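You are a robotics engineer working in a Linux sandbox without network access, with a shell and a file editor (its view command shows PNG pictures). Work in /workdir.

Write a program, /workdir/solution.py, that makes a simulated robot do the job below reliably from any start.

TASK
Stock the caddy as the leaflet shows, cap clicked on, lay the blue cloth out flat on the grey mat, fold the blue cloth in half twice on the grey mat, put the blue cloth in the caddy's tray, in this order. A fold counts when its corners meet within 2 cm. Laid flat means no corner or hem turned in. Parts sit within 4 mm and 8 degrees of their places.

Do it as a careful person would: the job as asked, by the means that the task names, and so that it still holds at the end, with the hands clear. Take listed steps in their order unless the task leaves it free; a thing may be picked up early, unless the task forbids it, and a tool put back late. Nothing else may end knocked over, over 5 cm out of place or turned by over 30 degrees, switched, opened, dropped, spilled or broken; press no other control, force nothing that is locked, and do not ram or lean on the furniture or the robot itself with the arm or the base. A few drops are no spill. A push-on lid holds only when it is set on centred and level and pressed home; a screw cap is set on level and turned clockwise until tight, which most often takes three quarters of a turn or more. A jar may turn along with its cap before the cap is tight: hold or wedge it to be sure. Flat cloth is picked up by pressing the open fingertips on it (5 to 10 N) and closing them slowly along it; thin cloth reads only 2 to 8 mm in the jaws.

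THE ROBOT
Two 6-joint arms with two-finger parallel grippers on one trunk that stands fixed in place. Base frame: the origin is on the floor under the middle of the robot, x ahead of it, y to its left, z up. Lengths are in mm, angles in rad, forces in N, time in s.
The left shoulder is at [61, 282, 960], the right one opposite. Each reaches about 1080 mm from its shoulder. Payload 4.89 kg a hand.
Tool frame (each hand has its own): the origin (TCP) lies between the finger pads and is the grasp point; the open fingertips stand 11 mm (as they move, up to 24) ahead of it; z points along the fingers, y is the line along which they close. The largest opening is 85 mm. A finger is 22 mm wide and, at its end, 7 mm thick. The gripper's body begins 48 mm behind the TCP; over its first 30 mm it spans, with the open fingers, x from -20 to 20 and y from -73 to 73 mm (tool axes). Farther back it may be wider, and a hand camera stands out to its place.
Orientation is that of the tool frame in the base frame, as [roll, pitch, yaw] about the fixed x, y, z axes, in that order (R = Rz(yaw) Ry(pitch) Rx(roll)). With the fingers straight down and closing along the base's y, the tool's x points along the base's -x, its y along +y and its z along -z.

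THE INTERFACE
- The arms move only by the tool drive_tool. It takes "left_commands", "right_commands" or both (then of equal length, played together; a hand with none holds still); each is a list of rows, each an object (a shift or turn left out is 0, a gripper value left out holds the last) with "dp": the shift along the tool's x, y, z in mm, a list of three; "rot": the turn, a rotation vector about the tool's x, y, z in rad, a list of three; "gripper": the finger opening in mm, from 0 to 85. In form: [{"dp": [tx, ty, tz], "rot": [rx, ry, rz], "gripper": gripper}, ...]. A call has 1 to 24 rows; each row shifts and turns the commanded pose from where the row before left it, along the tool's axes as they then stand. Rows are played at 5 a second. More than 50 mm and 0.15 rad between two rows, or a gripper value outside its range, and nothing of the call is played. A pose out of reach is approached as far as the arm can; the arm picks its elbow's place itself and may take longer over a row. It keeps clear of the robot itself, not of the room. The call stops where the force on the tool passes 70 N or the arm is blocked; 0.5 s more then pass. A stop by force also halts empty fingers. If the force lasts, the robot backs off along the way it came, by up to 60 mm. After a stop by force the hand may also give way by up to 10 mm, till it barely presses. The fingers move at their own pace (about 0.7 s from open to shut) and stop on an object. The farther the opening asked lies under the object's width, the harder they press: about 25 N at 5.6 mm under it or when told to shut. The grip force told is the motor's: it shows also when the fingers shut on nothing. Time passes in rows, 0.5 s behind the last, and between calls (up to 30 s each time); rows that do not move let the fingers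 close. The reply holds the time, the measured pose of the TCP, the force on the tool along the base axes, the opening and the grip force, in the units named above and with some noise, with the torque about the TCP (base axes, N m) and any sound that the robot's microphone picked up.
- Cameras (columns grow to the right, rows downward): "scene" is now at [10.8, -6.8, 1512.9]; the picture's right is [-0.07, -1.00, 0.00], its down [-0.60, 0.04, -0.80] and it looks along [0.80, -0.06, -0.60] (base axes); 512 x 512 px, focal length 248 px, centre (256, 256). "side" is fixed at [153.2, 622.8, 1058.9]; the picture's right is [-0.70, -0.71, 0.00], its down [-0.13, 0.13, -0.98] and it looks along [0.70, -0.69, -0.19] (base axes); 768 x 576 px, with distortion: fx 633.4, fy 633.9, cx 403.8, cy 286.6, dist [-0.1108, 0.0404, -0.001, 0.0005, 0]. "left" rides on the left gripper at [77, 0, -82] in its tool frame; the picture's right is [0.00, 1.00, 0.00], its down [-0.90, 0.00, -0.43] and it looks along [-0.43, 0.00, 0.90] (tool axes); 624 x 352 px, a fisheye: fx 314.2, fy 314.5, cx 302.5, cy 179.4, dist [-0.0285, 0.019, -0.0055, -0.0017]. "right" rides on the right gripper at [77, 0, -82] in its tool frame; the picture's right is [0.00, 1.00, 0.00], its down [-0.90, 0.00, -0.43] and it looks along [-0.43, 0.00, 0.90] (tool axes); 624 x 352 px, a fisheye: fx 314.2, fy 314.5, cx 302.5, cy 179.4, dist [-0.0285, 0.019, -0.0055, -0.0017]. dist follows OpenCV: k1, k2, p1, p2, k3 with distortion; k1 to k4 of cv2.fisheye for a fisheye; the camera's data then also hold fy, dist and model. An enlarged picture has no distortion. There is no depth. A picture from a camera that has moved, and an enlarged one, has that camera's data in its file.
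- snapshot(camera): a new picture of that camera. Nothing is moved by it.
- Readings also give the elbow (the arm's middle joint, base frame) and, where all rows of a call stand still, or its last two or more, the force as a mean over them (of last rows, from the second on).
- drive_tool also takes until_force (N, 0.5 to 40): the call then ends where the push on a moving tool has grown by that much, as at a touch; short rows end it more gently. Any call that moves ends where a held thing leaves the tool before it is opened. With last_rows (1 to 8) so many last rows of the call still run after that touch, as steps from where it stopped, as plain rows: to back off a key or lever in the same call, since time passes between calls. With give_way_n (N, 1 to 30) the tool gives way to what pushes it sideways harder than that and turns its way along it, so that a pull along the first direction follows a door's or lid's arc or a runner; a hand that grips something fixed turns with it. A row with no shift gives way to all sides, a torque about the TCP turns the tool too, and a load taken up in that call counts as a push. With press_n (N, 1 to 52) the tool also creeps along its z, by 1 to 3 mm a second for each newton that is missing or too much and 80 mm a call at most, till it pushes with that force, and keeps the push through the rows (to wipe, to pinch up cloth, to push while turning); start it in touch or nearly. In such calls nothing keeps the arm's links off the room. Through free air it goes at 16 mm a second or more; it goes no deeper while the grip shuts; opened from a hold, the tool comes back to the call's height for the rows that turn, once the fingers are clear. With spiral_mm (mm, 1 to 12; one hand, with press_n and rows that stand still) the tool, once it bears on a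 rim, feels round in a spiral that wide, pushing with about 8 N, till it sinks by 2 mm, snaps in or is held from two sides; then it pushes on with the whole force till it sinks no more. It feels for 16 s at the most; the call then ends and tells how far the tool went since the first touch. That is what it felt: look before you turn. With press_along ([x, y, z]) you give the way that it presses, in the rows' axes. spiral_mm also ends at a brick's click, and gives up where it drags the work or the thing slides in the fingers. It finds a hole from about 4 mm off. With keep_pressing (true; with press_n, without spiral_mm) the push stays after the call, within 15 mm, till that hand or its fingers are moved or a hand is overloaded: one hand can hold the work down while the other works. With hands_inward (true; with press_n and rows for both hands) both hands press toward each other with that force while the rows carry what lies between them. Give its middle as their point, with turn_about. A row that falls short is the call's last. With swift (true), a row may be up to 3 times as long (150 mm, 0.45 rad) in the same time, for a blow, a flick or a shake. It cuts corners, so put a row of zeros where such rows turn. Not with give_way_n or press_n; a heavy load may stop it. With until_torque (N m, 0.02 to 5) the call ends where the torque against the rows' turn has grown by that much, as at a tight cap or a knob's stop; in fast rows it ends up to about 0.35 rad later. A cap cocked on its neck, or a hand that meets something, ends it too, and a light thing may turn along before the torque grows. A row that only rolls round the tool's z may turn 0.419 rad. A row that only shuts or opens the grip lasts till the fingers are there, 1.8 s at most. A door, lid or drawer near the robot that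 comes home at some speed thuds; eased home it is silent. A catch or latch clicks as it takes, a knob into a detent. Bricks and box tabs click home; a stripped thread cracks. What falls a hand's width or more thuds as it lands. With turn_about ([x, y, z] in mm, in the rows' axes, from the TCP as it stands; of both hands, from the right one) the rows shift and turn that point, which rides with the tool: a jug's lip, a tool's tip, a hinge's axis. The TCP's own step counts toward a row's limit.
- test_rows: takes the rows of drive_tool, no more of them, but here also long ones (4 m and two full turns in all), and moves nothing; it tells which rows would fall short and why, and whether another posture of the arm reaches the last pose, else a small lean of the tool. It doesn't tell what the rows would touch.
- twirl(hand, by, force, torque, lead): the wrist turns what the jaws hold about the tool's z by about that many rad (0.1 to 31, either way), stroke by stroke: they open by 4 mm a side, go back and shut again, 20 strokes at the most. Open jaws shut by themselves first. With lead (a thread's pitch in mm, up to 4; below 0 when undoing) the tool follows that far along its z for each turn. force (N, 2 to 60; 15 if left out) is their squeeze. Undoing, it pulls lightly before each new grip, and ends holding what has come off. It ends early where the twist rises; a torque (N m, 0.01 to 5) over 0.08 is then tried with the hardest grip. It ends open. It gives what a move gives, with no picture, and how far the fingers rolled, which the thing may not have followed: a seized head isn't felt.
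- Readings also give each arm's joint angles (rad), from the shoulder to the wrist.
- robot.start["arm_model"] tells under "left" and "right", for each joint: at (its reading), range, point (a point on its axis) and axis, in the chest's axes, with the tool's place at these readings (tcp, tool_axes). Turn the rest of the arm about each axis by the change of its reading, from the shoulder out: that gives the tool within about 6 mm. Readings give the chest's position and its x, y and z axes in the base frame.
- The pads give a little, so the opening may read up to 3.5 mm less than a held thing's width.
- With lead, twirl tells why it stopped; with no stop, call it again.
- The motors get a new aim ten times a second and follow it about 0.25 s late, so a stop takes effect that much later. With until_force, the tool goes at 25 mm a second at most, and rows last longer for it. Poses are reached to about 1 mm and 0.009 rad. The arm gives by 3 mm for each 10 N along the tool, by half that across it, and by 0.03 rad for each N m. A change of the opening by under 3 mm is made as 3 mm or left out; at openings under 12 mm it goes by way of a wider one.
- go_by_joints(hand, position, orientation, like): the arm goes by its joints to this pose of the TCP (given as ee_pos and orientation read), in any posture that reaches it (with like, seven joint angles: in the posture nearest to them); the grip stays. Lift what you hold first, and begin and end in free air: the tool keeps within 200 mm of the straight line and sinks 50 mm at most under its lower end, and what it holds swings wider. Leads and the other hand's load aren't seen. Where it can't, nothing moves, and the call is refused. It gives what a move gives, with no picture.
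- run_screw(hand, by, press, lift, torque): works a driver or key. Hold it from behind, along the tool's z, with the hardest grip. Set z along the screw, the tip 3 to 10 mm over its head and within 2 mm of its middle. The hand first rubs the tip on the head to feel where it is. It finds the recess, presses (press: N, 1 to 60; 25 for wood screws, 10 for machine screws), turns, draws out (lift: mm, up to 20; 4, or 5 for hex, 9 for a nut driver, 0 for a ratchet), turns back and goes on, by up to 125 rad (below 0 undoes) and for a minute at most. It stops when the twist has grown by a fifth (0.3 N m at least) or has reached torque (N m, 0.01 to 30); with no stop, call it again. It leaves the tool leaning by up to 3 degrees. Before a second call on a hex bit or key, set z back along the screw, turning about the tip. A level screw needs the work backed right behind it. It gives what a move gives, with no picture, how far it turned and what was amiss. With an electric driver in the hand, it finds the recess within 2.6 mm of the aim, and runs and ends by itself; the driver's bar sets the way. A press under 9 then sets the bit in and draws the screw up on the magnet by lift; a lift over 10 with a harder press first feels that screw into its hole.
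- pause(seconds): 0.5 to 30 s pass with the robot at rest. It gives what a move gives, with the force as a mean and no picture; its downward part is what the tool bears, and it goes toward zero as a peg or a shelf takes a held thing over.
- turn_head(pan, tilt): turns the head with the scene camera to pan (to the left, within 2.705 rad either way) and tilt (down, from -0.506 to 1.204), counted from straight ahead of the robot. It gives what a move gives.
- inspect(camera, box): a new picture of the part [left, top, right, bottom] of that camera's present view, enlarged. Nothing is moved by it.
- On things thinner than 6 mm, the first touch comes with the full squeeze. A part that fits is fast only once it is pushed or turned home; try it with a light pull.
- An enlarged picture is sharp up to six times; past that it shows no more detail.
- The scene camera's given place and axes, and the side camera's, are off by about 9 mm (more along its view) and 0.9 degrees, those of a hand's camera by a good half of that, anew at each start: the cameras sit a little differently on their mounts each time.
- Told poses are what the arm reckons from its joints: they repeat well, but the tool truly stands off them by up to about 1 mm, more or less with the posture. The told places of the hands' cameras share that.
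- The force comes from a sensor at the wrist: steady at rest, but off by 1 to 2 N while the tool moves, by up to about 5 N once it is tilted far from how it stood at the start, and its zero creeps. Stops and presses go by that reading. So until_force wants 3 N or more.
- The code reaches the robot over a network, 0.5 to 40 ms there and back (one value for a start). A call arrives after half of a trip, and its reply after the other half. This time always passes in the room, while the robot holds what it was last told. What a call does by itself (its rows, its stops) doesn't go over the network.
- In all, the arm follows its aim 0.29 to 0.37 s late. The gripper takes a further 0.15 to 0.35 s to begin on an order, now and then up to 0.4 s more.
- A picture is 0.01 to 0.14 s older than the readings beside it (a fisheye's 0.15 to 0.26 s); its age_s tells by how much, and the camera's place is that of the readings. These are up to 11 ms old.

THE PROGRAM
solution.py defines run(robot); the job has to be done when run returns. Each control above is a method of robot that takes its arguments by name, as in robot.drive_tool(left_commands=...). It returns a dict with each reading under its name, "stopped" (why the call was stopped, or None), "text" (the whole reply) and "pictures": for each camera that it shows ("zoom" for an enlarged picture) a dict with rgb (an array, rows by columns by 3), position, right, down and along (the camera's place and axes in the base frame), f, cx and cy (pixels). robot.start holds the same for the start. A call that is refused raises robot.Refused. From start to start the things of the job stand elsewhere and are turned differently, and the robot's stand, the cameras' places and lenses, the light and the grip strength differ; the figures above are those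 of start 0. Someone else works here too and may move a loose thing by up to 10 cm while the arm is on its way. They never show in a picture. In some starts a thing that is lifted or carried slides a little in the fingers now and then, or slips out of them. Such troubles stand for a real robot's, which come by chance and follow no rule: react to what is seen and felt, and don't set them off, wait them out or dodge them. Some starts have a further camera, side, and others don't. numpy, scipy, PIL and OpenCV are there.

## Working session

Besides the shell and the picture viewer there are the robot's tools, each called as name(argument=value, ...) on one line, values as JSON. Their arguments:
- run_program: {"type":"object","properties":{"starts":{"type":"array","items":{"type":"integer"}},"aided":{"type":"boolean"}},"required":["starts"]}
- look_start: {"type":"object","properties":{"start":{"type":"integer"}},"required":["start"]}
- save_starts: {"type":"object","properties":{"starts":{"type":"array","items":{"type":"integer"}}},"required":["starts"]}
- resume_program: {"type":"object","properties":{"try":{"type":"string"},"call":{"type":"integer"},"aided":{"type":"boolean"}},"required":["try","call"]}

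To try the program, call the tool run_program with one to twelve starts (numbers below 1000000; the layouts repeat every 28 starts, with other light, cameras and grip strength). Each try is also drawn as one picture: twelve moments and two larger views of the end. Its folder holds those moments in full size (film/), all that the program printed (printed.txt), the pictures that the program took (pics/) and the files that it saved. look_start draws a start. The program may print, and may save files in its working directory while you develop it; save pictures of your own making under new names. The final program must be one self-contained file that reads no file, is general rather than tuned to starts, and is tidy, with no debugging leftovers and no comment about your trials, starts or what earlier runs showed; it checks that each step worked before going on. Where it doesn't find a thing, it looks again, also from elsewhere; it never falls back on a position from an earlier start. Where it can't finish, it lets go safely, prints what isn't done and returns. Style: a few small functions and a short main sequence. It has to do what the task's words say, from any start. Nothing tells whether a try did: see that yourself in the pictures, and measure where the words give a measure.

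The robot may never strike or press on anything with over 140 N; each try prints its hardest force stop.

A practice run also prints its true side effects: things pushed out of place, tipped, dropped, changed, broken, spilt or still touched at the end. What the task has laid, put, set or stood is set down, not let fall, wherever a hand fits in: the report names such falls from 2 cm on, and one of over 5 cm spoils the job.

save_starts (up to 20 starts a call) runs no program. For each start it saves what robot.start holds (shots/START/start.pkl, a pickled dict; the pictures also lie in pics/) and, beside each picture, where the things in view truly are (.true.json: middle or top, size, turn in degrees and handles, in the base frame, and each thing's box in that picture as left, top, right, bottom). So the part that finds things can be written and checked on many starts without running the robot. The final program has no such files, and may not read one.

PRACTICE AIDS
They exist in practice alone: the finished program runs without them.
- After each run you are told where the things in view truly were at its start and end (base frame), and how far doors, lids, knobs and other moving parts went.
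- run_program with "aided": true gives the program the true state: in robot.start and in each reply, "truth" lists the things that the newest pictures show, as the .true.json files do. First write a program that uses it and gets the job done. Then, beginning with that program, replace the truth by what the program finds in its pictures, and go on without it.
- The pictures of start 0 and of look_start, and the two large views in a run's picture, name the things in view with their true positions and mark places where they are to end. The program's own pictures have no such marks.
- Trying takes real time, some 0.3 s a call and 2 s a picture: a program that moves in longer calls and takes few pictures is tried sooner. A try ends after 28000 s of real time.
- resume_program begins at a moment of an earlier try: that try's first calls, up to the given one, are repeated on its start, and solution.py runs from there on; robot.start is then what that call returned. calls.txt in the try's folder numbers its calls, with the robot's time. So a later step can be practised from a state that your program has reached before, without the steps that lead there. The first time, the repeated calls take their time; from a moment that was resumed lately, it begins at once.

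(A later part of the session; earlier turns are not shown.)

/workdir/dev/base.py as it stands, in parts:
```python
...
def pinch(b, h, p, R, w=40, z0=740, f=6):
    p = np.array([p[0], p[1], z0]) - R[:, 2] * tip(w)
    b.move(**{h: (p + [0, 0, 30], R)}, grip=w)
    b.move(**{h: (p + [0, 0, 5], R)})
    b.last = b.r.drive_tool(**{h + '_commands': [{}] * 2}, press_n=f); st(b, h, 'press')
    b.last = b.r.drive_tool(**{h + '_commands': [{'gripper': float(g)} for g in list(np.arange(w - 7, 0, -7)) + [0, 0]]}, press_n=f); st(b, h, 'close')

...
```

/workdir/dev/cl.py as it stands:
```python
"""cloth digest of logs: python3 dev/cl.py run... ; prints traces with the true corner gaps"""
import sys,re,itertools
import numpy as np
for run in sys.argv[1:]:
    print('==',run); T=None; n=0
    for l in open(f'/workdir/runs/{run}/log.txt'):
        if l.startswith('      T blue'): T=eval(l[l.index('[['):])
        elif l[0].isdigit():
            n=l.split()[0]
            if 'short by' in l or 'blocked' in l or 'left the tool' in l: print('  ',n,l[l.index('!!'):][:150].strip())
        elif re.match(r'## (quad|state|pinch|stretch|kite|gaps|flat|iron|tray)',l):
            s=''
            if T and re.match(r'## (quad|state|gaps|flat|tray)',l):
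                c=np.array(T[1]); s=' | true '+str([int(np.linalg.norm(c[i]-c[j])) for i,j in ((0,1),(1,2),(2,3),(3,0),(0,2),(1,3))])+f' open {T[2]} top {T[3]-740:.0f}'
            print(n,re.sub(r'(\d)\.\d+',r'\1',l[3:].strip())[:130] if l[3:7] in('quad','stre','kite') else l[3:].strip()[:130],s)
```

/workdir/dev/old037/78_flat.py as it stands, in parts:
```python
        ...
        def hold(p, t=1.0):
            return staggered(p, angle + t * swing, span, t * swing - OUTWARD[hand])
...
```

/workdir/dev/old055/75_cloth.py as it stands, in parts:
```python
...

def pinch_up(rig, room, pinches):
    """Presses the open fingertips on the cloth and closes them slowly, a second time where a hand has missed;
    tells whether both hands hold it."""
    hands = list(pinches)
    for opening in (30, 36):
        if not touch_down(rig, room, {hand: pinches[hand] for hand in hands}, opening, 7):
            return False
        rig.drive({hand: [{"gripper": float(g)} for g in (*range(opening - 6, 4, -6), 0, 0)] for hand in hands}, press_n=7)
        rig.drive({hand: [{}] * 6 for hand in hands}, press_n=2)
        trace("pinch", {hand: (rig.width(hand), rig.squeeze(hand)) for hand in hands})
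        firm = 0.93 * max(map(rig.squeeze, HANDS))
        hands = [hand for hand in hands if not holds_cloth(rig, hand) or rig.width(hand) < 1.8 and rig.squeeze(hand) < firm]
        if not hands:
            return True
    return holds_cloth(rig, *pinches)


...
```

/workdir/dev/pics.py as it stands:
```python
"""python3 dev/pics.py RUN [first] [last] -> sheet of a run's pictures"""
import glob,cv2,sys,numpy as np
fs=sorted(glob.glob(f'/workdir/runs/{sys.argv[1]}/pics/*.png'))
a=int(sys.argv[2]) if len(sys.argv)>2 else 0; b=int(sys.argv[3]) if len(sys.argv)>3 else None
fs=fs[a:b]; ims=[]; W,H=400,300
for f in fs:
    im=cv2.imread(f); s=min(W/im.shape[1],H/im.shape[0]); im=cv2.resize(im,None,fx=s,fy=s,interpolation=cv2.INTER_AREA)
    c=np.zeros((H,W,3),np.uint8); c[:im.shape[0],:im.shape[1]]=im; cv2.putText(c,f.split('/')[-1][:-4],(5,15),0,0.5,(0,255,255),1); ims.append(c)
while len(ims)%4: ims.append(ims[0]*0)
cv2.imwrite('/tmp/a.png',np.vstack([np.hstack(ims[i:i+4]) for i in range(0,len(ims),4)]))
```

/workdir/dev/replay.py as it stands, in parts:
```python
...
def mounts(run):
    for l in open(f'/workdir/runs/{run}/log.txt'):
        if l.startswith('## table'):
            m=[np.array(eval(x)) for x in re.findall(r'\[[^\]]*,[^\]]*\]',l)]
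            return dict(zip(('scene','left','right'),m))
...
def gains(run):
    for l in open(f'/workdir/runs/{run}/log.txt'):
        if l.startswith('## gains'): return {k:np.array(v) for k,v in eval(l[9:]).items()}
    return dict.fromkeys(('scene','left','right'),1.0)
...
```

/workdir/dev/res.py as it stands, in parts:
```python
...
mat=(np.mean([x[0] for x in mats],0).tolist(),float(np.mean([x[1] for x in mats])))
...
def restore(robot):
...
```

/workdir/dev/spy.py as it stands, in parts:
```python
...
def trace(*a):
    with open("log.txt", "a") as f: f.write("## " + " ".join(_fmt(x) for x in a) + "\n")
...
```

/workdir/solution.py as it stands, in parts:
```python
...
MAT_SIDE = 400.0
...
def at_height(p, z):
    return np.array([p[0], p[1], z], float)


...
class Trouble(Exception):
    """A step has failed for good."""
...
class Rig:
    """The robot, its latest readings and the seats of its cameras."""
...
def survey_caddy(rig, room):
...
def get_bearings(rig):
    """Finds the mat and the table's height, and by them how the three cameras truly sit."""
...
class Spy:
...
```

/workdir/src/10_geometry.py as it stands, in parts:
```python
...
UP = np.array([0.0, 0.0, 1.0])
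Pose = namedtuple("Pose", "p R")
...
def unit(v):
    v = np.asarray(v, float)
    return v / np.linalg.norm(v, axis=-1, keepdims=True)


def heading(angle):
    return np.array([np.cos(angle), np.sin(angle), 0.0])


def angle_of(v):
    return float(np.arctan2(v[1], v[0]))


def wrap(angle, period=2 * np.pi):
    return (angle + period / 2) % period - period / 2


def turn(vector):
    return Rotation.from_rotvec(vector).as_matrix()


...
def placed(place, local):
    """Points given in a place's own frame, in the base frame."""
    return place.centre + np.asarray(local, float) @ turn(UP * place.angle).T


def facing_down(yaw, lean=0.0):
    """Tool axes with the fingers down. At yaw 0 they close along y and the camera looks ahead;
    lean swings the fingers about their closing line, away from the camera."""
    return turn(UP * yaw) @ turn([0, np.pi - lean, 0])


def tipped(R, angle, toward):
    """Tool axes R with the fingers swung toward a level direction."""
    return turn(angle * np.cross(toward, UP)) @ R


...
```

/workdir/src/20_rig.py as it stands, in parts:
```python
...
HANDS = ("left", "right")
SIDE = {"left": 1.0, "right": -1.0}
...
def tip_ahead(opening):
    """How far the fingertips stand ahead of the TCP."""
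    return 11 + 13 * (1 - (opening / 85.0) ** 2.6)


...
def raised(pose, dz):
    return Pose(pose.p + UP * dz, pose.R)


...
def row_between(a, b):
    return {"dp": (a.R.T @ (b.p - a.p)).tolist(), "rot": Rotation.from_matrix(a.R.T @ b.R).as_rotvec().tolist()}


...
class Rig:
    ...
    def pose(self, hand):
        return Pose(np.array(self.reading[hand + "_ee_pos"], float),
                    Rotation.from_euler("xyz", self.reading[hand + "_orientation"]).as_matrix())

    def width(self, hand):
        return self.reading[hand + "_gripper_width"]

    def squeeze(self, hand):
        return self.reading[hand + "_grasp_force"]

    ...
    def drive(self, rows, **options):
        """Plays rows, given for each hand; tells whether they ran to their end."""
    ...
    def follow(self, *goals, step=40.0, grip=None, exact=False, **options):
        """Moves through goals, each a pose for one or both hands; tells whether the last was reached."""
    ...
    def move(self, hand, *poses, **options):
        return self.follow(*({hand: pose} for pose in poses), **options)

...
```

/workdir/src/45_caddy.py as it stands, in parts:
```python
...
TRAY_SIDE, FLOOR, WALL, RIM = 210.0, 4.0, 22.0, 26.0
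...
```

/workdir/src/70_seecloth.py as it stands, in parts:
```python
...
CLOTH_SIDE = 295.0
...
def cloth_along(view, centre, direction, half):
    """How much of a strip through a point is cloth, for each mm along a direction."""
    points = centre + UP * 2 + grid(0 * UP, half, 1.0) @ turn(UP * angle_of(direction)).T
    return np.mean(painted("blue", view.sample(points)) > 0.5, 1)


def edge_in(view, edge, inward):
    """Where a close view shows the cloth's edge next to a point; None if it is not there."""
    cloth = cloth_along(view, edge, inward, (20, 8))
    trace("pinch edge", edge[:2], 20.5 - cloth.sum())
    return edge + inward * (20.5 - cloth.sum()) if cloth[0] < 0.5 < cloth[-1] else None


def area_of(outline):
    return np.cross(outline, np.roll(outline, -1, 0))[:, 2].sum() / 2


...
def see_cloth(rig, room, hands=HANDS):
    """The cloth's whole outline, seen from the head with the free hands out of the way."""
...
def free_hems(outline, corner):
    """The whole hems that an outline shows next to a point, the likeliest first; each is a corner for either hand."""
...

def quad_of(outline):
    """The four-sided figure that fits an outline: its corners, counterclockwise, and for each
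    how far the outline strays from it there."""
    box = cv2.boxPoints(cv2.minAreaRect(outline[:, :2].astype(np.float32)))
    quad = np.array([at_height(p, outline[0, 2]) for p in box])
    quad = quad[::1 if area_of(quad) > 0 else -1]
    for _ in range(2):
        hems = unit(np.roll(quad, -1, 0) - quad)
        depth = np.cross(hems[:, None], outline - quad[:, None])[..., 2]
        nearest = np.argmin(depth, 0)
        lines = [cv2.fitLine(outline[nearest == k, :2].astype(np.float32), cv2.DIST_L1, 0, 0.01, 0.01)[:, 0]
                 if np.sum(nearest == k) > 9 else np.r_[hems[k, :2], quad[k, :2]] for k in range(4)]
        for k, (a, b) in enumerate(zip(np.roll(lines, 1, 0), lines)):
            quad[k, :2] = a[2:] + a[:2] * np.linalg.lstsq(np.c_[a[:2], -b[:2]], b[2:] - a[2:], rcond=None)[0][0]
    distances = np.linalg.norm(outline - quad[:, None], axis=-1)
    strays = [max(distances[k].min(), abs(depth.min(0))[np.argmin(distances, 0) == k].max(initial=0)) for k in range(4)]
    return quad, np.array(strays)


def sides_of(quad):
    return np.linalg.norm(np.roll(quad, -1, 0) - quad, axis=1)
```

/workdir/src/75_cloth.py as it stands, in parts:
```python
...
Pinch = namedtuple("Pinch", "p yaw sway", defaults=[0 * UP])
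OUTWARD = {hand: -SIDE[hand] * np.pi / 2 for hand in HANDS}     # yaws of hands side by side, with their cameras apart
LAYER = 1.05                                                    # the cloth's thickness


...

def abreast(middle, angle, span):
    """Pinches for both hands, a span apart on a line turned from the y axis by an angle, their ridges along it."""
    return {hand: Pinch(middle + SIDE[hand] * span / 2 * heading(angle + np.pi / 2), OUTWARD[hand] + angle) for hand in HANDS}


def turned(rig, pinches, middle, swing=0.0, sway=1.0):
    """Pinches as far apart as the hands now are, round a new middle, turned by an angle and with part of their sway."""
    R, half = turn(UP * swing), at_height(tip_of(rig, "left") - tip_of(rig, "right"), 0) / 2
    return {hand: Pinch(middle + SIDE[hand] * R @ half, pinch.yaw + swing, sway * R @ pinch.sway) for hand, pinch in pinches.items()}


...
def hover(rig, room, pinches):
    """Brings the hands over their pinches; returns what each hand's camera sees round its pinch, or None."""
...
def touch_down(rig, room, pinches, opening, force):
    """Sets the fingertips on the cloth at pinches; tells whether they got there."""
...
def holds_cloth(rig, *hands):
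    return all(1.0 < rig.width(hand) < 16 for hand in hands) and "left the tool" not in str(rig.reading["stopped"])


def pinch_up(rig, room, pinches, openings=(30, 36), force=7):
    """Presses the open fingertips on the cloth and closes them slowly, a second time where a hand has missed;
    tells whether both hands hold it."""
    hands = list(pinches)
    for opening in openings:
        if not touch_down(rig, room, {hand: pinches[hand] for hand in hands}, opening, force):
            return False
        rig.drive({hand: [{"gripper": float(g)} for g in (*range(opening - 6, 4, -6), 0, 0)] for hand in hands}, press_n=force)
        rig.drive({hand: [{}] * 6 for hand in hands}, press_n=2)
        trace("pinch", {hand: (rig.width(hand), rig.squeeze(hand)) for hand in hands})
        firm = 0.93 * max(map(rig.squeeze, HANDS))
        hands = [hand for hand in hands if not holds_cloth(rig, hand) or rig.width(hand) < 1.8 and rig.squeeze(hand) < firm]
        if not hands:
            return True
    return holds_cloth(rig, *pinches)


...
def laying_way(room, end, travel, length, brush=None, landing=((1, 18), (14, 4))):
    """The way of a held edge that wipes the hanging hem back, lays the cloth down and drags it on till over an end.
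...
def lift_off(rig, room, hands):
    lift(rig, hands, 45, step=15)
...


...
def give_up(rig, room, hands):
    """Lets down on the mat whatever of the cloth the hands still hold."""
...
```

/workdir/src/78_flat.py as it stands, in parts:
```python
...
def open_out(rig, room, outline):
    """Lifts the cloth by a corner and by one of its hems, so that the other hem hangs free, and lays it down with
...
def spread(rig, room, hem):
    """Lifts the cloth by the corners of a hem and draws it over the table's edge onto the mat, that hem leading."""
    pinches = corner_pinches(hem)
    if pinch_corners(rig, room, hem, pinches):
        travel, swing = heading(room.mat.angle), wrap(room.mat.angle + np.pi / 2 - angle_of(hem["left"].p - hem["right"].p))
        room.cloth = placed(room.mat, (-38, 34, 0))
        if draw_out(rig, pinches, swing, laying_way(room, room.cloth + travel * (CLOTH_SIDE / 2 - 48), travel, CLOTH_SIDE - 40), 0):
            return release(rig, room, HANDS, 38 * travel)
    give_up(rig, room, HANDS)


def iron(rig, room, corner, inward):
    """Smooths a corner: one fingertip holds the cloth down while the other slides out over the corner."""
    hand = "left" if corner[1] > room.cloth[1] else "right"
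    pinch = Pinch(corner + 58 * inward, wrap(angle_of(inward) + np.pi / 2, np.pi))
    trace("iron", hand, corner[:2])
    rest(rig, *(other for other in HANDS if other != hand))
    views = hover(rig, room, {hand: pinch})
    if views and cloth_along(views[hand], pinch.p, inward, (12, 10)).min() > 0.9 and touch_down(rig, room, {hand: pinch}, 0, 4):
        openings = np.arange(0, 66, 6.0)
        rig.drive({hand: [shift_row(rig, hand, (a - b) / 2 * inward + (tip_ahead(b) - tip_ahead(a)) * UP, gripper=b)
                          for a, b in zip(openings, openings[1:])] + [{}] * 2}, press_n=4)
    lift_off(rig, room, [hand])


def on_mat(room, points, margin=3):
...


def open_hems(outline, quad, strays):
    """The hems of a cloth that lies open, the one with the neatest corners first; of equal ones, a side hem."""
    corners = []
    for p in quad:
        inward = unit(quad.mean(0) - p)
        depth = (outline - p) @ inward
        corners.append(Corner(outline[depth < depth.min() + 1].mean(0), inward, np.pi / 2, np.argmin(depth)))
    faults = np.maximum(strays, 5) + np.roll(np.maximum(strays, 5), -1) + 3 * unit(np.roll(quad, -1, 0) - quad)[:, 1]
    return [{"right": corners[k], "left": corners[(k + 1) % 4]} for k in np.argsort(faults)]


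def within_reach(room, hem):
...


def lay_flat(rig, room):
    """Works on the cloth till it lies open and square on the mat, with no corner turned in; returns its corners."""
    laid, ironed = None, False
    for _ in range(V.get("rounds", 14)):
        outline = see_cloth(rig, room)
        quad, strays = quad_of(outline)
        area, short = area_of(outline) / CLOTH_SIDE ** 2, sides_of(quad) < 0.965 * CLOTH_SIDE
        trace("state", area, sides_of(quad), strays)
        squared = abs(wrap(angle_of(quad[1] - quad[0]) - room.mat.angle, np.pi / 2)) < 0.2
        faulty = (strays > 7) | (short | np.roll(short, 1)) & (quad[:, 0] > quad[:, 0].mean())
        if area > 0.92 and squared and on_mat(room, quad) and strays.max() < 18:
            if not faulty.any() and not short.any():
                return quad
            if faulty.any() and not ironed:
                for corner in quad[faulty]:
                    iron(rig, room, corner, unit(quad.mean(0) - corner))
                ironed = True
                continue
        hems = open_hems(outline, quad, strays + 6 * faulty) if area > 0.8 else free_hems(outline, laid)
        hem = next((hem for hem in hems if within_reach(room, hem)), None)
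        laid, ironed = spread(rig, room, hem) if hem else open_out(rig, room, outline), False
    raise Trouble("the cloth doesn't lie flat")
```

View /tmp/a.png

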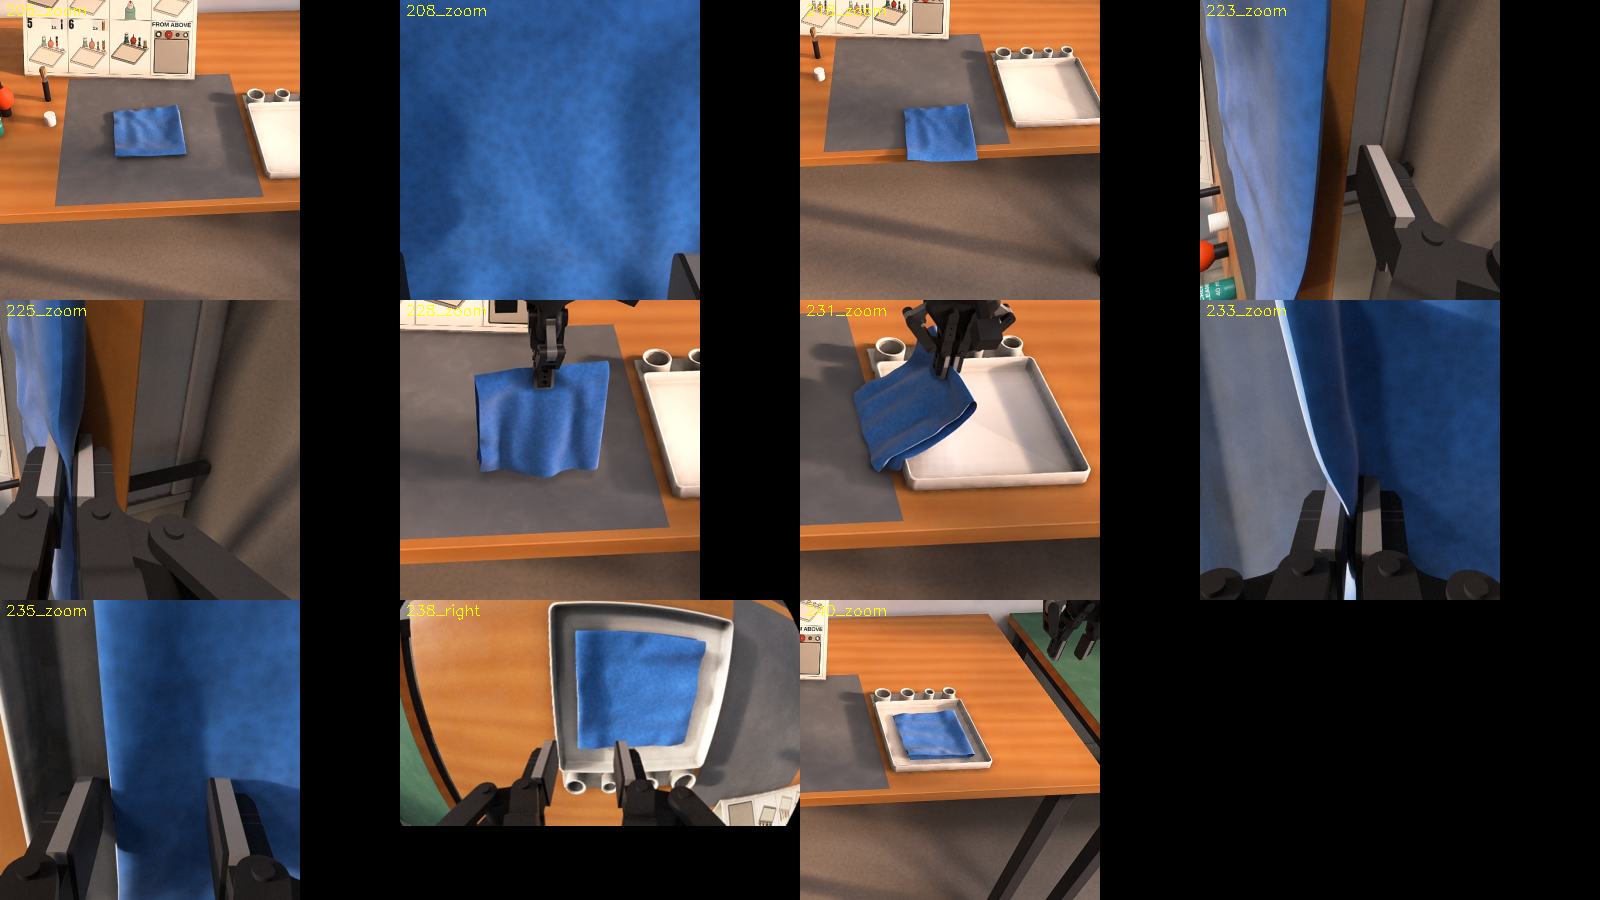

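```bash
cd /workdir; cat > src/80_fold.py <<'EOF'
# ---------------------------------------------------------------- folding the cloth

OVERHANG = 21.0                                 # of an edge that is to be gripped, past the table's edge
TILT = 1.25                                     # of the fingers that grip it
HALF = CLOTH_SIDE / 2


def ordered(quad, direction):
    """Corners as far left, near left, near right and far right, looking in a direction."""
    return np.roll(quad, -np.argmax(quad @ heading(direction + np.pi / 4)), 0)


def axes_of(quad):
    """The directions ahead and to the left of ordered corners."""
    ahead = unit(quad[0] - quad[1] + quad[3] - quad[2])
    return ahead, np.cross(UP, ahead)


def past_edge(room, p):
    """How far a point lies in from the table's edge."""
    return (p - room.edge.centre) @ heading(room.edge.angle)


def lies_as(rig, room, length, width):
    """The cloth's corners, ordered along its length, if it lies as a neat rectangle of this size; else None."""
    outline = see_cloth(rig, room)
    quad, strays = quad_of(outline)
    trace("gaps", area_of(outline) / length / width, sides_of(ordered(quad, room.edge.angle)), strays)
    for direction in (room.edge.angle, room.edge.angle - np.pi / 2):
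        if abs(sides_of(ordered(quad, direction)) - [length, width] * 2).max() < 24 and strays.max() < 20:
            return ordered(quad, direction)
    return None


def slide(rig, room, pinches, opening, start, end, swing):
    """Presses the fingertips on the cloth and slides it, so that a point goes from a start to an end, turning it."""
    views = hover(rig, room, pinches)
    there = views and all(cloth_along(views[hand], pinch.p, heading(pinch.yaw), (25, 25)).min() > 0.9 for hand, pinch in pinches.items())
    if there and touch_down(rig, room, pinches, opening, 4):
        poses = {hand: rig.pose(hand) for hand in pinches}
        turns = [(t, turn(UP * swing * t)) for t in np.linspace(0, 1, 4 + int(6 * abs(swing)))[1:]]
        rig.follow(*({hand: Pose(start + t * (end - start) + R @ (pose.p - start), R @ pose.R) for hand, pose in poses.items()}
                     for t, R in turns), step=16, press_n=4)
        room.cloth = end + turn(UP * swing) @ (room.cloth - start)
    lift_off(rig, room, list(pinches))


def slide_to_edge(rig, room, quad, length, width):
    """Slides the cloth till its near side hangs a little over the table's edge."""
    ahead, left = axes_of(quad)
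    near, far, angle = quad[1:3].mean(0), quad[::3].mean(0), angle_of(ahead)
    if past_edge(room, near) < 0:
        near = near + ((quad[0] - near) @ ahead - length) * ahead
    if length == HALF:
        pinches = {"right": Pinch(near + 70 * ahead, angle)}
    elif width == HALF:
        pinches = {"left": Pinch(near + 46 * ahead, angle, 0.25 * ahead), "right": Pinch(far - 40 * ahead, angle + 2.37)}
    else:
        pinches = {hand: Pinch(corner + 44 * ahead - 35 * SIDE[hand] * left, OUTWARD[hand] + angle) for hand, corner in zip(HANDS, quad[1:3])}
        angle = angle_of(quad[1] - quad[2]) - np.pi / 2
    end = placed(room.mat, (0, -50 if length == HALF else 15, 0))
    end = end - heading(room.edge.angle) * (past_edge(room, end) + OVERHANG)
    slide(rig, room, pinches, 85 * (length == HALF), near, end, wrap(room.edge.angle - angle))


def hem_pose(hand, tip, ahead, tilt=0.0, lean=0.0, opening=0):
    """A hand's pose with its jaws across an edge of the cloth, the fingers swung ahead by a tilt and inward by a lean.
    The rear fingertip stands as far ahead with any opening."""
    R = tipped(facing_down(OUTWARD[hand] + angle_of(ahead), lean), tilt, ahead)
    return Pose(tip + opening / 2 * np.cos(tilt) * ahead - tip_ahead(opening) * R[:, 2], R)


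def work_jaws(rig, tips, ahead, tilt, lean, openings):
    """Takes the jaws through openings while the rear fingertips keep their places."""
    rows = {}
    for hand, tip in tips.items():
        poses = [hem_pose(hand, tip, ahead, tilt, lean, opening) for opening in openings]
        rows[hand] = [{**row_between(a, b), "gripper": float(opening)} for a, b, opening in zip(poses, poses[1:], openings[1:])] + [{}] * 4
    rig.drive(rows)


def grip_hem(rig, tips, ahead, lean, layers):
    """Takes the overhanging layers by their faces, with one finger of each hand under them; tells whether all hold."""
    at = {hand: hem_pose(hand, tip, ahead, TILT, lean, 68) for hand, tip in tips.items()}
    before = {hand: Pose(pose.p - 28 * ahead, pose.R) for hand, pose in at.items()}
    above = {hand: raised(pose, 140) for hand, pose in before.items()}
    if rig.follow(above, before, grip=68, exact=True) and rig.follow(at, step=12, exact=True):
        work_jaws(rig, tips, ahead, TILT, lean, (68, 56, 44, 32, 20, 8, 0))
        trace("pinch", {hand: (rig.width(hand), rig.squeeze(hand)) for hand in tips})
        if all(0.5 + 0.55 * layers < rig.width(hand) < 2.4 + layers for hand in tips):
            return True
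        work_jaws(rig, tips, ahead, TILT, lean, (0, 20, 44, 68))
    rig.follow(before, above)
    return False


def take_at_edge(rig, room, quad, length, width, insets, lean):
    """Slides the cloth over the table's edge and grips it there, each hand at an inset from its side.
    Returns the cloth's corners and the fingertips' places, or None if the cloth has lost its shape."""
    for _ in range(5):
        trace("pinch overhang", length - past_edge(room, quad[::3]), past_edge(room, quad[1:3]))
        if abs(length - OVERHANG - past_edge(room, quad[0])) > 11 or past_edge(room, quad[1:3]).max() > -8 or not on_mat(room, quad[::3]):
            slide_to_edge(rig, room, quad, length, width)
        else:
            ahead, left = axes_of(quad)
            points = {hand: quad[1 + HANDS.index(hand)] - inset * SIDE[hand] * left for hand, inset in insets.items()}
            tips = {hand: p - (past_edge(room, p) + 4.5) * ahead + 3 * UP for hand, p in points.items()}
            if grip_hem(rig, tips, ahead, lean, CLOTH_SIDE ** 2 / length / width):
                return quad, tips
        quad = lies_as(rig, room, length, width)
        if quad is None:
            break
    return None


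def fold(rig, room, quad, width):
    """Turns the cloth's near half over like a page; returns its corners, or None if it has not come out neatly.
    On a strip the right hand goes as the left, which has the loose corners."""
    lean, inset = (0.25 if width == HALF else 0.0), 18
    taken = take_at_edge(rig, room, quad, CLOTH_SIDE, width, dict.fromkeys(HANDS, inset), lean)
    if taken is None:
        return None
    (quad, tips), ways = taken, {}
    ahead, left = axes_of(quad)
    for hand, corner in zip(HANDS, quad[::3]):
        way = corner - inset * SIDE[hand] * left + (10 if width == HALF else 5) * UP - tips[hand]
        lip = CLOTH_SIDE - way @ ahead
        trace("pinch lip", lip, corner[:2])
        ways[hand] = ways["left"] if ways and width == HALF else way - (lip + 8) * ahead
    rig.follow(*({hand: hem_pose(hand, tips[hand] + (1 - np.cos(np.pi * t)) / 2 * way + 0.36 * np.sin(np.pi * t) * (way @ ahead) * UP,
                                 ahead, TILT * max(0, 1 - 1.6 * t), lean) for hand, way in ways.items()}
                 for t in np.linspace(0, 1, 13)[1:]), step=14)
    if not holds_cloth(rig, *HANDS):
        return give_up(rig, room, HANDS)
    work_jaws(rig, {hand: tips[hand] + ways[hand] for hand in HANDS}, ahead, 0, lean, (0, 12, 24, 36, 48))
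    lift_off(rig, room, HANDS)
    room.cloth = quad[::3].mean(0) - HALF / 2 * ahead
    quad = lies_as(rig, room, width, HALF)
    return quad if quad is not None and on_mat(room, quad) else None


def put_in_tray(rig, room, quad):
    """Lifts the packet by its crease and draws it in over the tray's wall; tells whether it lies there neatly."""
    taken = take_at_edge(rig, room, quad, HALF, HALF, {"right": HALF / 2}, 0.0)
    if taken is None:
        return False
    ahead, tip, travel = axes_of(taken[0])[0], taken[1]["right"], heading(room.caddy.angle - np.pi / 2)
    peel = [hem_pose("right", tip + 90 * (1 - np.cos(t * np.pi / 2)) * ahead + 165 * t * UP, ahead, TILT * (1 - t)) for t in np.linspace(0, 1, 7)[1:]]
    way = [placed(room.caddy, (-5, y, z)) for y, z in ((190, 160), (135, 143), (90, 132), (45, 98), (-15, 45), (-48, FLOOR + 7))]
    if not (rig.move("right", *peel, *(hem_pose("right", p, travel) for p in way), step=12) and holds_cloth(rig, "right")):
        return give_up(rig, room, ["right"])
    work_jaws(rig, {"right": way[-1]}, travel, 0, 0, (0, 12, 24, 36))
    lift_off(rig, room, ["right"])
    room.cloth = room.caddy.centre
    quad = lies_as(rig, room, HALF, HALF)
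    return quad is not None and abs((quad - room.caddy.centre) @ turn(UP * room.caddy.angle)).max() < TRAY_SIDE / 2
EOF
cat dev/arms.py; cat /tmp/j.py | head -60
```

```text
import sys; sys.path.insert(0,'/workdir/dev')
import glob
for f in sorted(glob.glob('/workdir/src/*.py')): exec(open(f).read())
def links(hand, pose):
    f=pose.R[:,2]; base=np.array([60,420*SIDE[hand],960.])
    w3=pose.p-242*f; w=w3-base
    swing=angle_of(w)+SIDE[hand]*np.arcsin(min(1,127/np.hypot(*w[:2]))); n=heading(swing+np.pi/2)
    w2=w3-100*unit(np.cross(f,n)); w1=w2+127*n*SIDE[hand]
    d=w1-base; L=np.linalg.norm(d); a=(425**2-392**2+L*L)/2/L; h=np.sqrt(max(0,425**2-a*a))
    up=unit(np.cross(d,n)); up*=np.sign(up[2]); el=base+d/L*a+up*h
    cam=pose.p+pose.R@[77,0,-82]
    seg=lambda a,b,r,name:[(a+(b-a)*t,r,name) for t in np.linspace(0,1,12)]
    return seg(el,w1,45,'fore')+seg(w1,w2,45,'w12')+seg(w2,w3,45,'w23')+seg(w3,pose.p-120*f,45,'flange')+seg(pose.p+pose.R@[0,-50,-65],pose.p+pose.R@[0,50,-65],23,'body')+[(cam,28,'cam')]+seg(pose.p-50*f,pose.p+15*f,15,'fing')
def gap(l,r):
    A,B=links('left',l),links('right',r)
    return min((round(float(np.linalg.norm(a[0]-b[0])-a[1]-b[1])),a[2],b[2]) for a in A for b in B)
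if __name__=='__main__':
    P=lambda x,y,z=740:np.array([x,y,z],float)
    for s in (104,115): print('abreast',s,gap(*[tips_at(p) for p in abreast(P(750,-40),0,s).values()]))
    for name,(l,r) in {'13':(P(905,-140),P(660,-150)),'1':(P(681,95),P(935,68)),'left hem':(P(660,100),P(915,100))}.items():
        al=unit(l-r)
        for sw in (0.3,0.5):
            ps=[Pinch(p,0,sw*al[0]*al) for p in (l,r)]
            print(name,sw,gap(*map(tips_at,ps)),[round(slack(h,tips_at(p))) for h,p in zip(HANDS,ps)])
import sys; sys.path.insert(0,'/workdir/dev')
from arms import *
def q5(hand,pose):
    f=pose.R[:,2]; base=np.array([60,420*SIDE[hand],960.])
    w3=pose.p-242*f; w=w3-base
    swing=angle_of(w)+SIDE[hand]*np.arcsin(min(1,127/np.hypot(*w[:2]))); n=heading(swing+np.pi/2); r=heading(swing)
    u=unit(np.cross(f,n)); d=w3-100*u-base; x,z=d@r,d[2]; L=np.hypot(x,z)
    el=np.arccos((L*L-425**2-392**2)/2/425/392); sh=np.pi/2-np.arctan2(z,x)-np.arctan2(392*np.sin(el),425+392*np.cos(el))
    return round(sh+el+np.arctan2(u[2],u@r),2), round(sh,2), round(el,2)
def ep(hand,x,y,tilt,lean,z=744):
    R=tipped(facing_down(OUTWARD[hand],lean),tilt,heading(0)); return Pose(np.array([x,y,z])-22*R[:,2],R)
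print('check',q5('right',Pose(np.array([534.1,-170,1034.4]),facing_down(0))),'limit pose',q5('right',ep('right',560,-93,1.4,0.25,750)),q5('left',ep('left',560,36,1.4,0.25,750)))
for tilt in (1.4,1.25,1.1):
  for lean in (0.25,0,-0.2):
    print(tilt,lean,[ (q5('left',ep('left',x,-50+h,tilt,lean))[0],q5('right',ep('right',x,-50-h,tilt,lean))[0],gap(ep('left',x,-50+h,tilt,lean),ep('right',x,-50-h,tilt,lean))[0]) for h in (130,55) for x in (580,607)])
```

```bash
cd /workdir; cat > src/77_edge.py <<'EOF'
# ---------------------------------------------------------------- gripping the cloth at the table's edge

OVERHANG = 21.0                                 # of a side that is to be gripped, past the table's edge
INSET = 18.0                                    # of the fingers from a hem's ends
TILT = 1.25                                     # of the fingers from the vertical


def past_edge(room, p):
    """How far a point lies in from the table's edge."""
    return (p - room.edge.centre) @ heading(room.edge.angle)


def slide(rig, room, pinches, opening, start, end, swing):
    """Presses the fingertips on the cloth and slides it, so that a point goes from a start to an end, turning it."""
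    views = hover(rig, room, pinches)
    there = views and all(cloth_along(views[hand], pinch.p, heading(pinch.yaw), 22).min() > 0.9 for hand, pinch in pinches.items())
    if there and touch_down(rig, room, pinches, opening, 4):
        poses = {hand: rig.pose(hand) for hand in pinches}
        turns = [(t, turn(UP * swing * t)) for t in np.linspace(0, 1, 4 + int(6 * abs(swing)))[1:]]
        rig.follow(*({hand: Pose(start + t * (end - start) + R @ (pose.p - start), R @ pose.R) for hand, pose in poses.items()}
                     for t, R in turns), step=16, press_n=4)
        room.cloth = end + turn(UP * swing) @ (room.cloth - start)
    lift_off(rig, room, list(pinches))


def slide_to_edge(rig, room, quad, layers):
    """Slides the cloth till its near side hangs a little over the table's edge."""
    ahead, left = axes_of(quad)
    near, far, angle = quad[1:3].mean(0), quad[::3].mean(0), angle_of(ahead)
    if layers == 1:
        angle = angle_of(quad[1] - quad[2]) - np.pi / 2
        pinches = {hand: Pinch(corner + 44 * ahead - 35 * SIDE[hand] * left, OUTWARD[hand] + angle) for hand, corner in zip(HANDS, quad[1:3])}
    elif layers == 2:
        pinches = {"left": Pinch(near + 46 * ahead, angle, 0.25 * ahead), "right": Pinch(far - 40 * ahead, angle + 2.37)}
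    else:
        pinches = {"right": Pinch(near + 70 * ahead, angle)}
    end = placed(room.mat, (0, 15 if layers < 4 else -50, 0))
    end = end - heading(room.edge.angle) * (past_edge(room, end) + OVERHANG)
    slide(rig, room, pinches, 85 * (layers == 4), near, end, wrap(room.edge.angle - angle))


def hem_poses(tips, ahead, tilt, lean, opening=0):
    """The hands' poses with their jaws across the cloth's edge, the fingers swung ahead by a tilt and inward by a lean.
    The rear fingertips stand as far ahead with any opening."""
    axes = {hand: tipped(facing_down(OUTWARD[hand] + angle_of(ahead), lean), tilt, ahead) for hand in tips}
    return {hand: Pose(tips[hand] + opening / 2 * np.cos(tilt) * ahead - tip_ahead(opening) * R[:, 2], R) for hand, R in axes.items()}


def work_jaws(rig, tips, ahead, tilt, lean, openings):
    """Takes the jaws through openings while the rear fingertips keep their places."""
    poses = [hem_poses(tips, ahead, tilt, lean, opening) for opening in openings]
    rig.drive({hand: [{**row_between(a[hand], b[hand]), "gripper": float(opening)}
                      for a, b, opening in zip(poses, poses[1:], openings[1:])] + [{}] * 4 for hand in tips})


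def grip_hem(rig, tips, ahead, lean, layers):
    """Takes the overhanging layers by their faces, with one finger of each hand under them; tells whether all hold."""
    at = hem_poses(tips, ahead, TILT, lean, 68)
    before = {hand: Pose(pose.p - 28 * ahead, pose.R) for hand, pose in at.items()}
    above = {hand: raised(pose, 140) for hand, pose in before.items()}
    if rig.follow(above, before, grip=68, exact=True) and rig.follow(at, step=12, exact=True):
        work_jaws(rig, tips, ahead, TILT, lean, (68, 56, 44, 32, 20, 8, 0))
        trace("pinch", {hand: (rig.width(hand), rig.squeeze(hand)) for hand in tips})
        if all(0.5 + 0.55 * layers < rig.width(hand) < 2.4 + layers for hand in tips):
            return True
        work_jaws(rig, tips, ahead, TILT, lean, (0, 20, 44, 68))
    rig.follow(before, above)
    return False


def take_at_edge(rig, room, quad, layers, lean=0.0):
    """Slides the cloth over the table's edge and grips it there: next to its corners, or a packet in the middle.
    Returns the cloth's corners and the fingertips' places, or None."""
    area = area_of(quad)
    for _ in range(5):
        trace("pinch overhang", past_edge(room, quad))
        if abs(past_edge(room, quad[1:3]) + OVERHANG).max() > 11 or not on_mat(room, quad[::3]):
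            slide_to_edge(rig, room, quad, layers)
        else:
            ahead, left = axes_of(quad)
            points = {"left": quad[1] - INSET * left, "right": quad[2] + INSET * left} if layers < 4 else {"right": quad[1:3].mean(0)}
            tips = {hand: p - (past_edge(room, p) + 4.5) * ahead + 3 * UP for hand, p in points.items()}
            if grip_hem(rig, tips, ahead, lean, layers):
                return quad, tips
        quad, _ = quad_of(see_cloth(rig, room), room.edge.angle)
        if abs(area_of(quad) / area - 1) > 0.15:
            break
    return None


def peeled(tips, ahead, height):
    """The way on which a gripped side is lifted till the cloth hangs from it."""
    return [({hand: tip + height * (0.5 * (1 - np.cos(t * np.pi / 2)) * ahead + t * UP) for hand, tip in tips.items()}, ahead, TILT * (1 - t))
            for t in np.linspace(0, 1, 7)[1:]]


def lay_hem(rig, room, way, lean=0.0):
    """Carries a gripped side along a way (of fingertips' places, headings and tilts) and lets it fall flat at its end;
    tells whether it was held that far."""
    hands = list(way[0][0])
    if not (rig.follow(*(hem_poses(*stop, lean) for stop in way), step=14) and holds_cloth(rig, *hands)):
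        give_up(rig, room, hands)
        return False
    work_jaws(rig, *way[-1], lean, (0, 12, 24, 36, 48)[:3 + len(hands)])
    lift_off(rig, room, hands)
    return True
EOF
cat > src/80_fold.py <<'EOF'
# ---------------------------------------------------------------- folding the cloth

def lies_folded(rig, room, layers):
    """The cloth's corners if it lies as a neat rectangle of the size that so many layers make; else None."""
    outline = see_cloth(rig, room)
    quad, strays = quad_of(outline, room.edge.angle)
    trace("gaps", area_of(outline) * layers / CLOTH_SIDE ** 2, sides_of(quad), strays)
    neat = abs(sides_of(quad) - [2 * CLOTH_SIDE / layers, CLOTH_SIDE / 2] * 2).max() < 24 and strays.max() < 20
    return quad if neat else None


def fold(rig, room, quad, layers):
    """Turns the cloth's near half over like a page; returns its corners, or None if it has not come out neatly.
    On a strip the right hand goes as the left, which has the loose corners."""
    lean = 0.25 * (layers - 1)
    taken = take_at_edge(rig, room, quad, layers, lean)
    if taken is None:
        return None
    (quad, tips), ways = taken, {}
    ahead, left = axes_of(quad)
    for hand, corner in zip(HANDS, quad[::3]):
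        way = corner - INSET * SIDE[hand] * left + 5 * layers * UP - tips[hand]
        lip = CLOTH_SIDE - way @ ahead
        trace("pinch lip", lip, corner[:2])
        ways[hand] = ways["left"] if ways and layers > 1 else way - (lip + 8) * ahead
    arc = [({hand: tips[hand] + (1 - np.cos(t)) / 2 * way + 0.36 * np.sin(t) * (way @ ahead) * UP for hand, way in ways.items()},
            ahead, TILT * max(0, 1 - t / 2)) for t in np.linspace(0, np.pi, 13)[1:]]
    room.cloth = quad[::3].mean(0) - CLOTH_SIDE / 4 * ahead
    quad = lies_folded(rig, room, 2 * layers) if lay_hem(rig, room, arc, lean) else None
    return quad if quad is not None and on_mat(room, quad) else None


def put_in_tray(rig, room, quad):
    """Lifts the packet by its crease and draws it in over the tray's wall; tells whether it lies there neatly."""
    taken = take_at_edge(rig, room, quad, 4)
    if taken is None:
        return False
    way = [({"right": placed(room.caddy, (-5, y, z))}, heading(room.caddy.angle - np.pi / 2), 0)
           for y, z in ((190, 160), (135, 143), (90, 132), (45, 98), (-15, 45), (-48, FLOOR + 7))]
    room.cloth = room.caddy.centre
    quad = lies_folded(rig, room, 4) if lay_hem(rig, room, peeled(taken[1], axes_of(taken[0])[0], 165) + way) else None
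    return quad is not None and abs((quad - room.caddy.centre) @ turn(UP * room.caddy.angle)).max() < TRAY_SIDE / 2
EOF
python3 - <<'EOF'
s=open('/workdir/src/70_seecloth.py').read()
s=s.replace('''def quad_of(outline):
    """The four-sided figure that fits an outline: its corners, counterclockwise, and for each
    how far the outline strays from it there."""
    box = cv2.boxPoints(cv2.minAreaRect(outline[:, :2].astype(np.float32)))
    quad = np.array([at_height(p, outline[0, 2]) for p in box])
    quad = quad[::1 if area_of(quad) > 0 else -1]
''','''def quad_of(outline, direction):
    """The four-sided figure that fits an outline: its corners, and for each how far the outline strays from it there.
    They come as far left, near left, near right and far right, looking in a direction, or to the right of it along a strip."""
    box = cv2.boxPoints(cv2.minAreaRect(outline[:, :2].astype(np.float32)))
    quad = np.array([at_height(p, outline[0, 2]) for p in box])
    quad = quad[::1 if area_of(quad) > 0 else -1]
    quad = np.roll(quad, -np.argmax((quad - quad.mean(0)) @ heading(direction) + np.roll(quad - quad.mean(0), 1, 0) @ heading(direction)), 0)
    quad = np.roll(quad, int(sides_of(quad)[0] < 0.65 * sides_of(quad)[1]), 0)
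''')
s=s.replace('''np.argmax((quad - quad.mean(0)) @ heading(direction) + np.roll(quad - quad.mean(0), 1, 0) @ heading(direction))''','''np.argmax(unit(quad - np.roll(quad, -1, 0)) @ heading(direction))''')
s+='''

def axes_of(quad):
    """The directions ahead and to the left in a four-sided figure."""
    ahead = unit(quad[0] - quad[1] + quad[3] - quad[2])
    return ahead, np.cross(UP, ahead)


def on_mat(room, points):
    return abs((points - room.mat.centre) @ turn(UP * room.mat.angle))[:, :2].max() < MAT_SIDE / 2 - 3
'''
a=s.index('def edge_in'); b=s.index('def area_of'); s=s[:a]+s[b:]
open('/workdir/src/70_seecloth.py','w').write(s)

s=open('/workdir/src/75_cloth.py').read()
s=s.replace('''LAYER = 1.05                                                    # the cloth's thickness
''','')
a=s.index('def abreast'); b=s.index('def turned'); s=s[:a]+s[b:]
s=s.replace('def pinch_up(rig, room, pinches, openings=(30, 36), force=7):','def pinch_up(rig, room, pinches):').replace('for opening in openings:','for opening in (30, 36):').replace('for hand in hands}, opening, force):','for hand in hands}, opening, 7):').replace('for hand in hands}, press_n=force)\n        rig.drive({hand: [{}] * 6','for hand in hands}, press_n=7)\n        rig.drive({hand: [{}] * 6')
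open('/workdir/src/75_cloth.py','w').write(s)

s=open('/workdir/src/78_flat.py').read()
a=s.index('def iron'); b=s.index('def open_hems')
s=s[:a]+'''def lay_over(rig, room, quad):
    """Takes the open cloth by its near hem and draws it over the table's edge onto the mat, the other side up."""
    taken = take_at_edge(rig, room, quad, 1)
    if taken is not None:
        tips, ahead, room.cloth = taken[1], heading(room.edge.angle), placed(room.mat, (-36, 26, 0))
        middle = (tips["left"] + tips["right"]) / 2
        way = laying_way(room, room.cloth + (CLOTH_SIDE / 2 - 22) * ahead, ahead, CLOTH_SIDE - 20, landing=[(0, 5)])
        lay_hem(rig, room, peeled(tips, ahead, CLOTH_SIDE) + [({hand: p + tip - middle for hand, tip in tips.items()}, ahead, 0) for p in way])


'''+s[b:]
a=s.index('def lay_flat')
s=s[:a]+'''def lay_flat(rig, room):
    """Works on the cloth till it lies open and square on the mat, with no corner turned in; returns its corners."""
    laid, turned_over = None, False
    for _ in range(V.get("rounds", 14)):
        outline = see_cloth(rig, room)
        quad, strays = quad_of(outline, room.edge.angle)
        area, sides = area_of(outline) / CLOTH_SIDE ** 2, sides_of(quad) / CLOTH_SIDE
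        trace("state", area, sides_of(quad), strays)
        if on_mat(room, quad) and sides.min() > 0.965 and strays.max() < 7 and (turned_over or not V["always"]):
            return quad
        if area > 0.8 and sides[1] > 0.95 and strays[1:3].max() < 9:
            lay_over(rig, room, quad)
            turned_over = True
            continue
        hems = open_hems(outline, quad, strays) if area > 0.8 else free_hems(outline, laid)
        hem = next((hem for hem in hems if within_reach(room, hem)), None)
        laid = spread(rig, room, hem) if hem else open_out(rig, room, outline)
    raise Trouble("the cloth doesn't lie flat")
'''
s=s.replace('room.cloth = placed(room.mat, (-38, 34, 0))','room.cloth = placed(room.mat, (-36, 26, 0))')
open('/workdir/src/78_flat.py','w').write(s)
EOF
cat > /tmp/m4.py <<'EOF'
V = {"rounds": 8, "inset": 24, "lean": 0.5, "always": 1}
def cloth_job(rig, room):
    quad = fold(rig, room, lay_flat(rig, room), 1)
    if quad is None: return
    quad = fold(rig, room, quad, 2)
    if quad is None: return
    print("done", put_in_tray(rig, room, quad), rig.reading["time_s"])
def run(robot):
    rig = Rig(Spy(robot))
    try:
        room = get_bearings(rig)
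        trace("table", rig.mounts["scene"].round(5).tolist(), rig.mounts["left"].round(5).tolist(), rig.mounts["right"].round(5).tolist())
        trace("gains", {k: np.round(v, 3).tolist() for k, v in rig.gains.items()})
        survey_caddy(rig, room)
        room.cloth = room.mat.centre + [-50, 300, 0]
        cloth_job(rig, room)
    except Trouble as e:
        print("trouble", e)
EOF
cat > /tmp/g4.py <<'EOF'
V = {"rounds": 8, "inset": 24, "lean": 0.5, "always": 1}
def run(robot):
    rig, room = restore(robot)
    room.cloth = placed(room.mat, (-38, 34, 0))
    quad = fold(rig, room, lay_flat(rig, room), 1)
    quad = fold(rig, room, quad, 2)
    print(put_in_tray(rig, room, quad))
EOF
python3 dev/res.py 048_start16 /tmp/g4.py; python3 -m pyflakes solution.py 2>&1 | head
```

```text
1726 solution.py
python3.13: No module named pyflakes
```

resume_program(try="048_start16", call=91, aided=true)

```text
start 16: the program ran to its end; ended at 430 s after 111 calls; force stops 0; side effects: none; picture: runs/070_start16/film.png
truly, at the start (base frame, mm): screen cleaner middle [837.0, 293.0, 786.0], turned -98.0 degrees; dust blower middle [898.0, 281.0, 796.0], turned -104.0 degrees; lens brush middle [944.0, 192.0, 787.0], turned -86.0 degrees; swab tube middle [871.0, 369.0, 781.0], turned -53.0 degrees; sprayer cap middle [862.0, 179.0, 753.0], turned -121.0 degrees; blue cloth middle [756.0, 256.0, 757.0], its own corners [[801.0, 354.0, 741.0], [755.0, 279.0, 741.0], [644.0, 172.0, 741.0], [820.0, 243.0, 741.0]], 21% lying open; grey mat top [825.0, -50.0, 740.0], turned -90.0 degrees; caddy's tray top [775.0, -372.0, 744.0], turned -90.0 degrees; screen care caddy middle [800.0, -372.0, 753.0], turned -90.0 degrees
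truly, at the end (base frame, mm): screen cleaner middle [837.0, 293.0, 786.0], turned -98.0 degrees; dust blower middle [898.0, 281.0, 796.0], turned -104.0 degrees; lens brush middle [944.0, 192.0, 787.0], turned -86.0 degrees; swab tube middle [871.0, 369.0, 781.0], turned -53.0 degrees; sprayer cap middle [862.0, 179.0, 753.0], turned -121.0 degrees; blue cloth middle [772.0, -379.0, 748.0], its own corners [[844.0, -307.0, 751.0], [841.0, -308.0, 749.0], [845.0, -306.0, 748.0], [844.0, -316.0, 745.0]], 25% lying open; grey mat top [825.0, -50.0, 740.0], turned -90.0 degrees; caddy's tray top [775.0, -372.0, 744.0], turned -90.0 degrees; screen care caddy middle [800.0, -372.0, 753.0], turned -90.0 degrees
True
```

```bash
cd /workdir; python3 dev/cl.py 070_start16; grep '!!' runs/070_start16/log.txt | cut -c1-220; cat runs/070_start16/printed.txt | tail; python3 dev/pics.py 070_start16 3
```

```text
== 070_start16
1 state 0.984 [292.7  294.82 291.19 292.18] [4.05 2.94 1.47 5.62] 
1 pinch overhang [316.01  23.32  19.13 310.28] 
15 pinch overhang [274.54 -22.87 -22.58 273.93] 
20 pinch {'left': (1.6, 42.4), 'right': (1.6, 43.5)} 
   25 !!  |  {'left hand out of reach, approached as far as the arm can': 'row 4 (row 4: joint 3 at its end (1 is at the shoulder); short by 8.0 mm and 0.0
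30 state 1.003 [296.44 296.19 295.93 294.32] [3.65 4.   4.98 2.83]  | true [295, 292, 296, 295, 420, 412] open 1.0 top 6
30 pinch overhang [328.26  31.84  32.17 328.09] 
44 pinch overhang [277.33 -21.39 -22.44 276.57] 
49 pinch {'left': (1.6, 43.1), 'right': (1.6, 42.8)} 
49 pinch lip 13.315 [888.28 110.47] 
49 pinch lip 13.771 [ 887.23 -185.15] 
57 gaps 1.002 [297.57 141.9  300.16 149.52] [3.8  3.27 2.14 1.7 ]  | true [6, 294, 7, 296, 298, 292] open 0.51 top 17
57 pinch overhang [281.06 283.64 141.76 131.54] 
71 pinch overhang [278.18 -17.12 -16.98 287.02] 
76 pinch {'left': (2.4, 42.6), 'right': (2.4, 42.6)} 
76 pinch lip 12.158 [889.06  37.31] 
76 pinch lip 3.620 [ 897.75 -114.08] 
84 gaps 1.053 [149.09 150.29 155.89 153.72] [4.71 4.94 2.68 5.1 ]  | true [3, 8, 7, 7, 6, 6] open 0.26 top 16
84 pinch overhang [284.66 135.64 140.47 296.36] 
96 pinch overhang [127.3  -26.2  -28.15 133.76] 
100 pinch {'right': (3.5, 42.8)} 
108 gaps 1.071 [152.23 148.33 154.75 155.58] [2.71 2.28 7.47 3.42]  | true [3, 4, 10, 10, 3, 9] open 0.25 top 19
25 249.0 drive left=8 right=8 l[930.6, 105.4, 767.4] F[0.9, -0.1, -0.9] w48.3 g0.1 r[938.6, -153.0, 767.4] F[-0.4, 0.7, 1.1] w47.7 g0.2 !!  |  {'left hand out of reach, approached as far as the arm can': 'row 4 (row 4: j
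True
```

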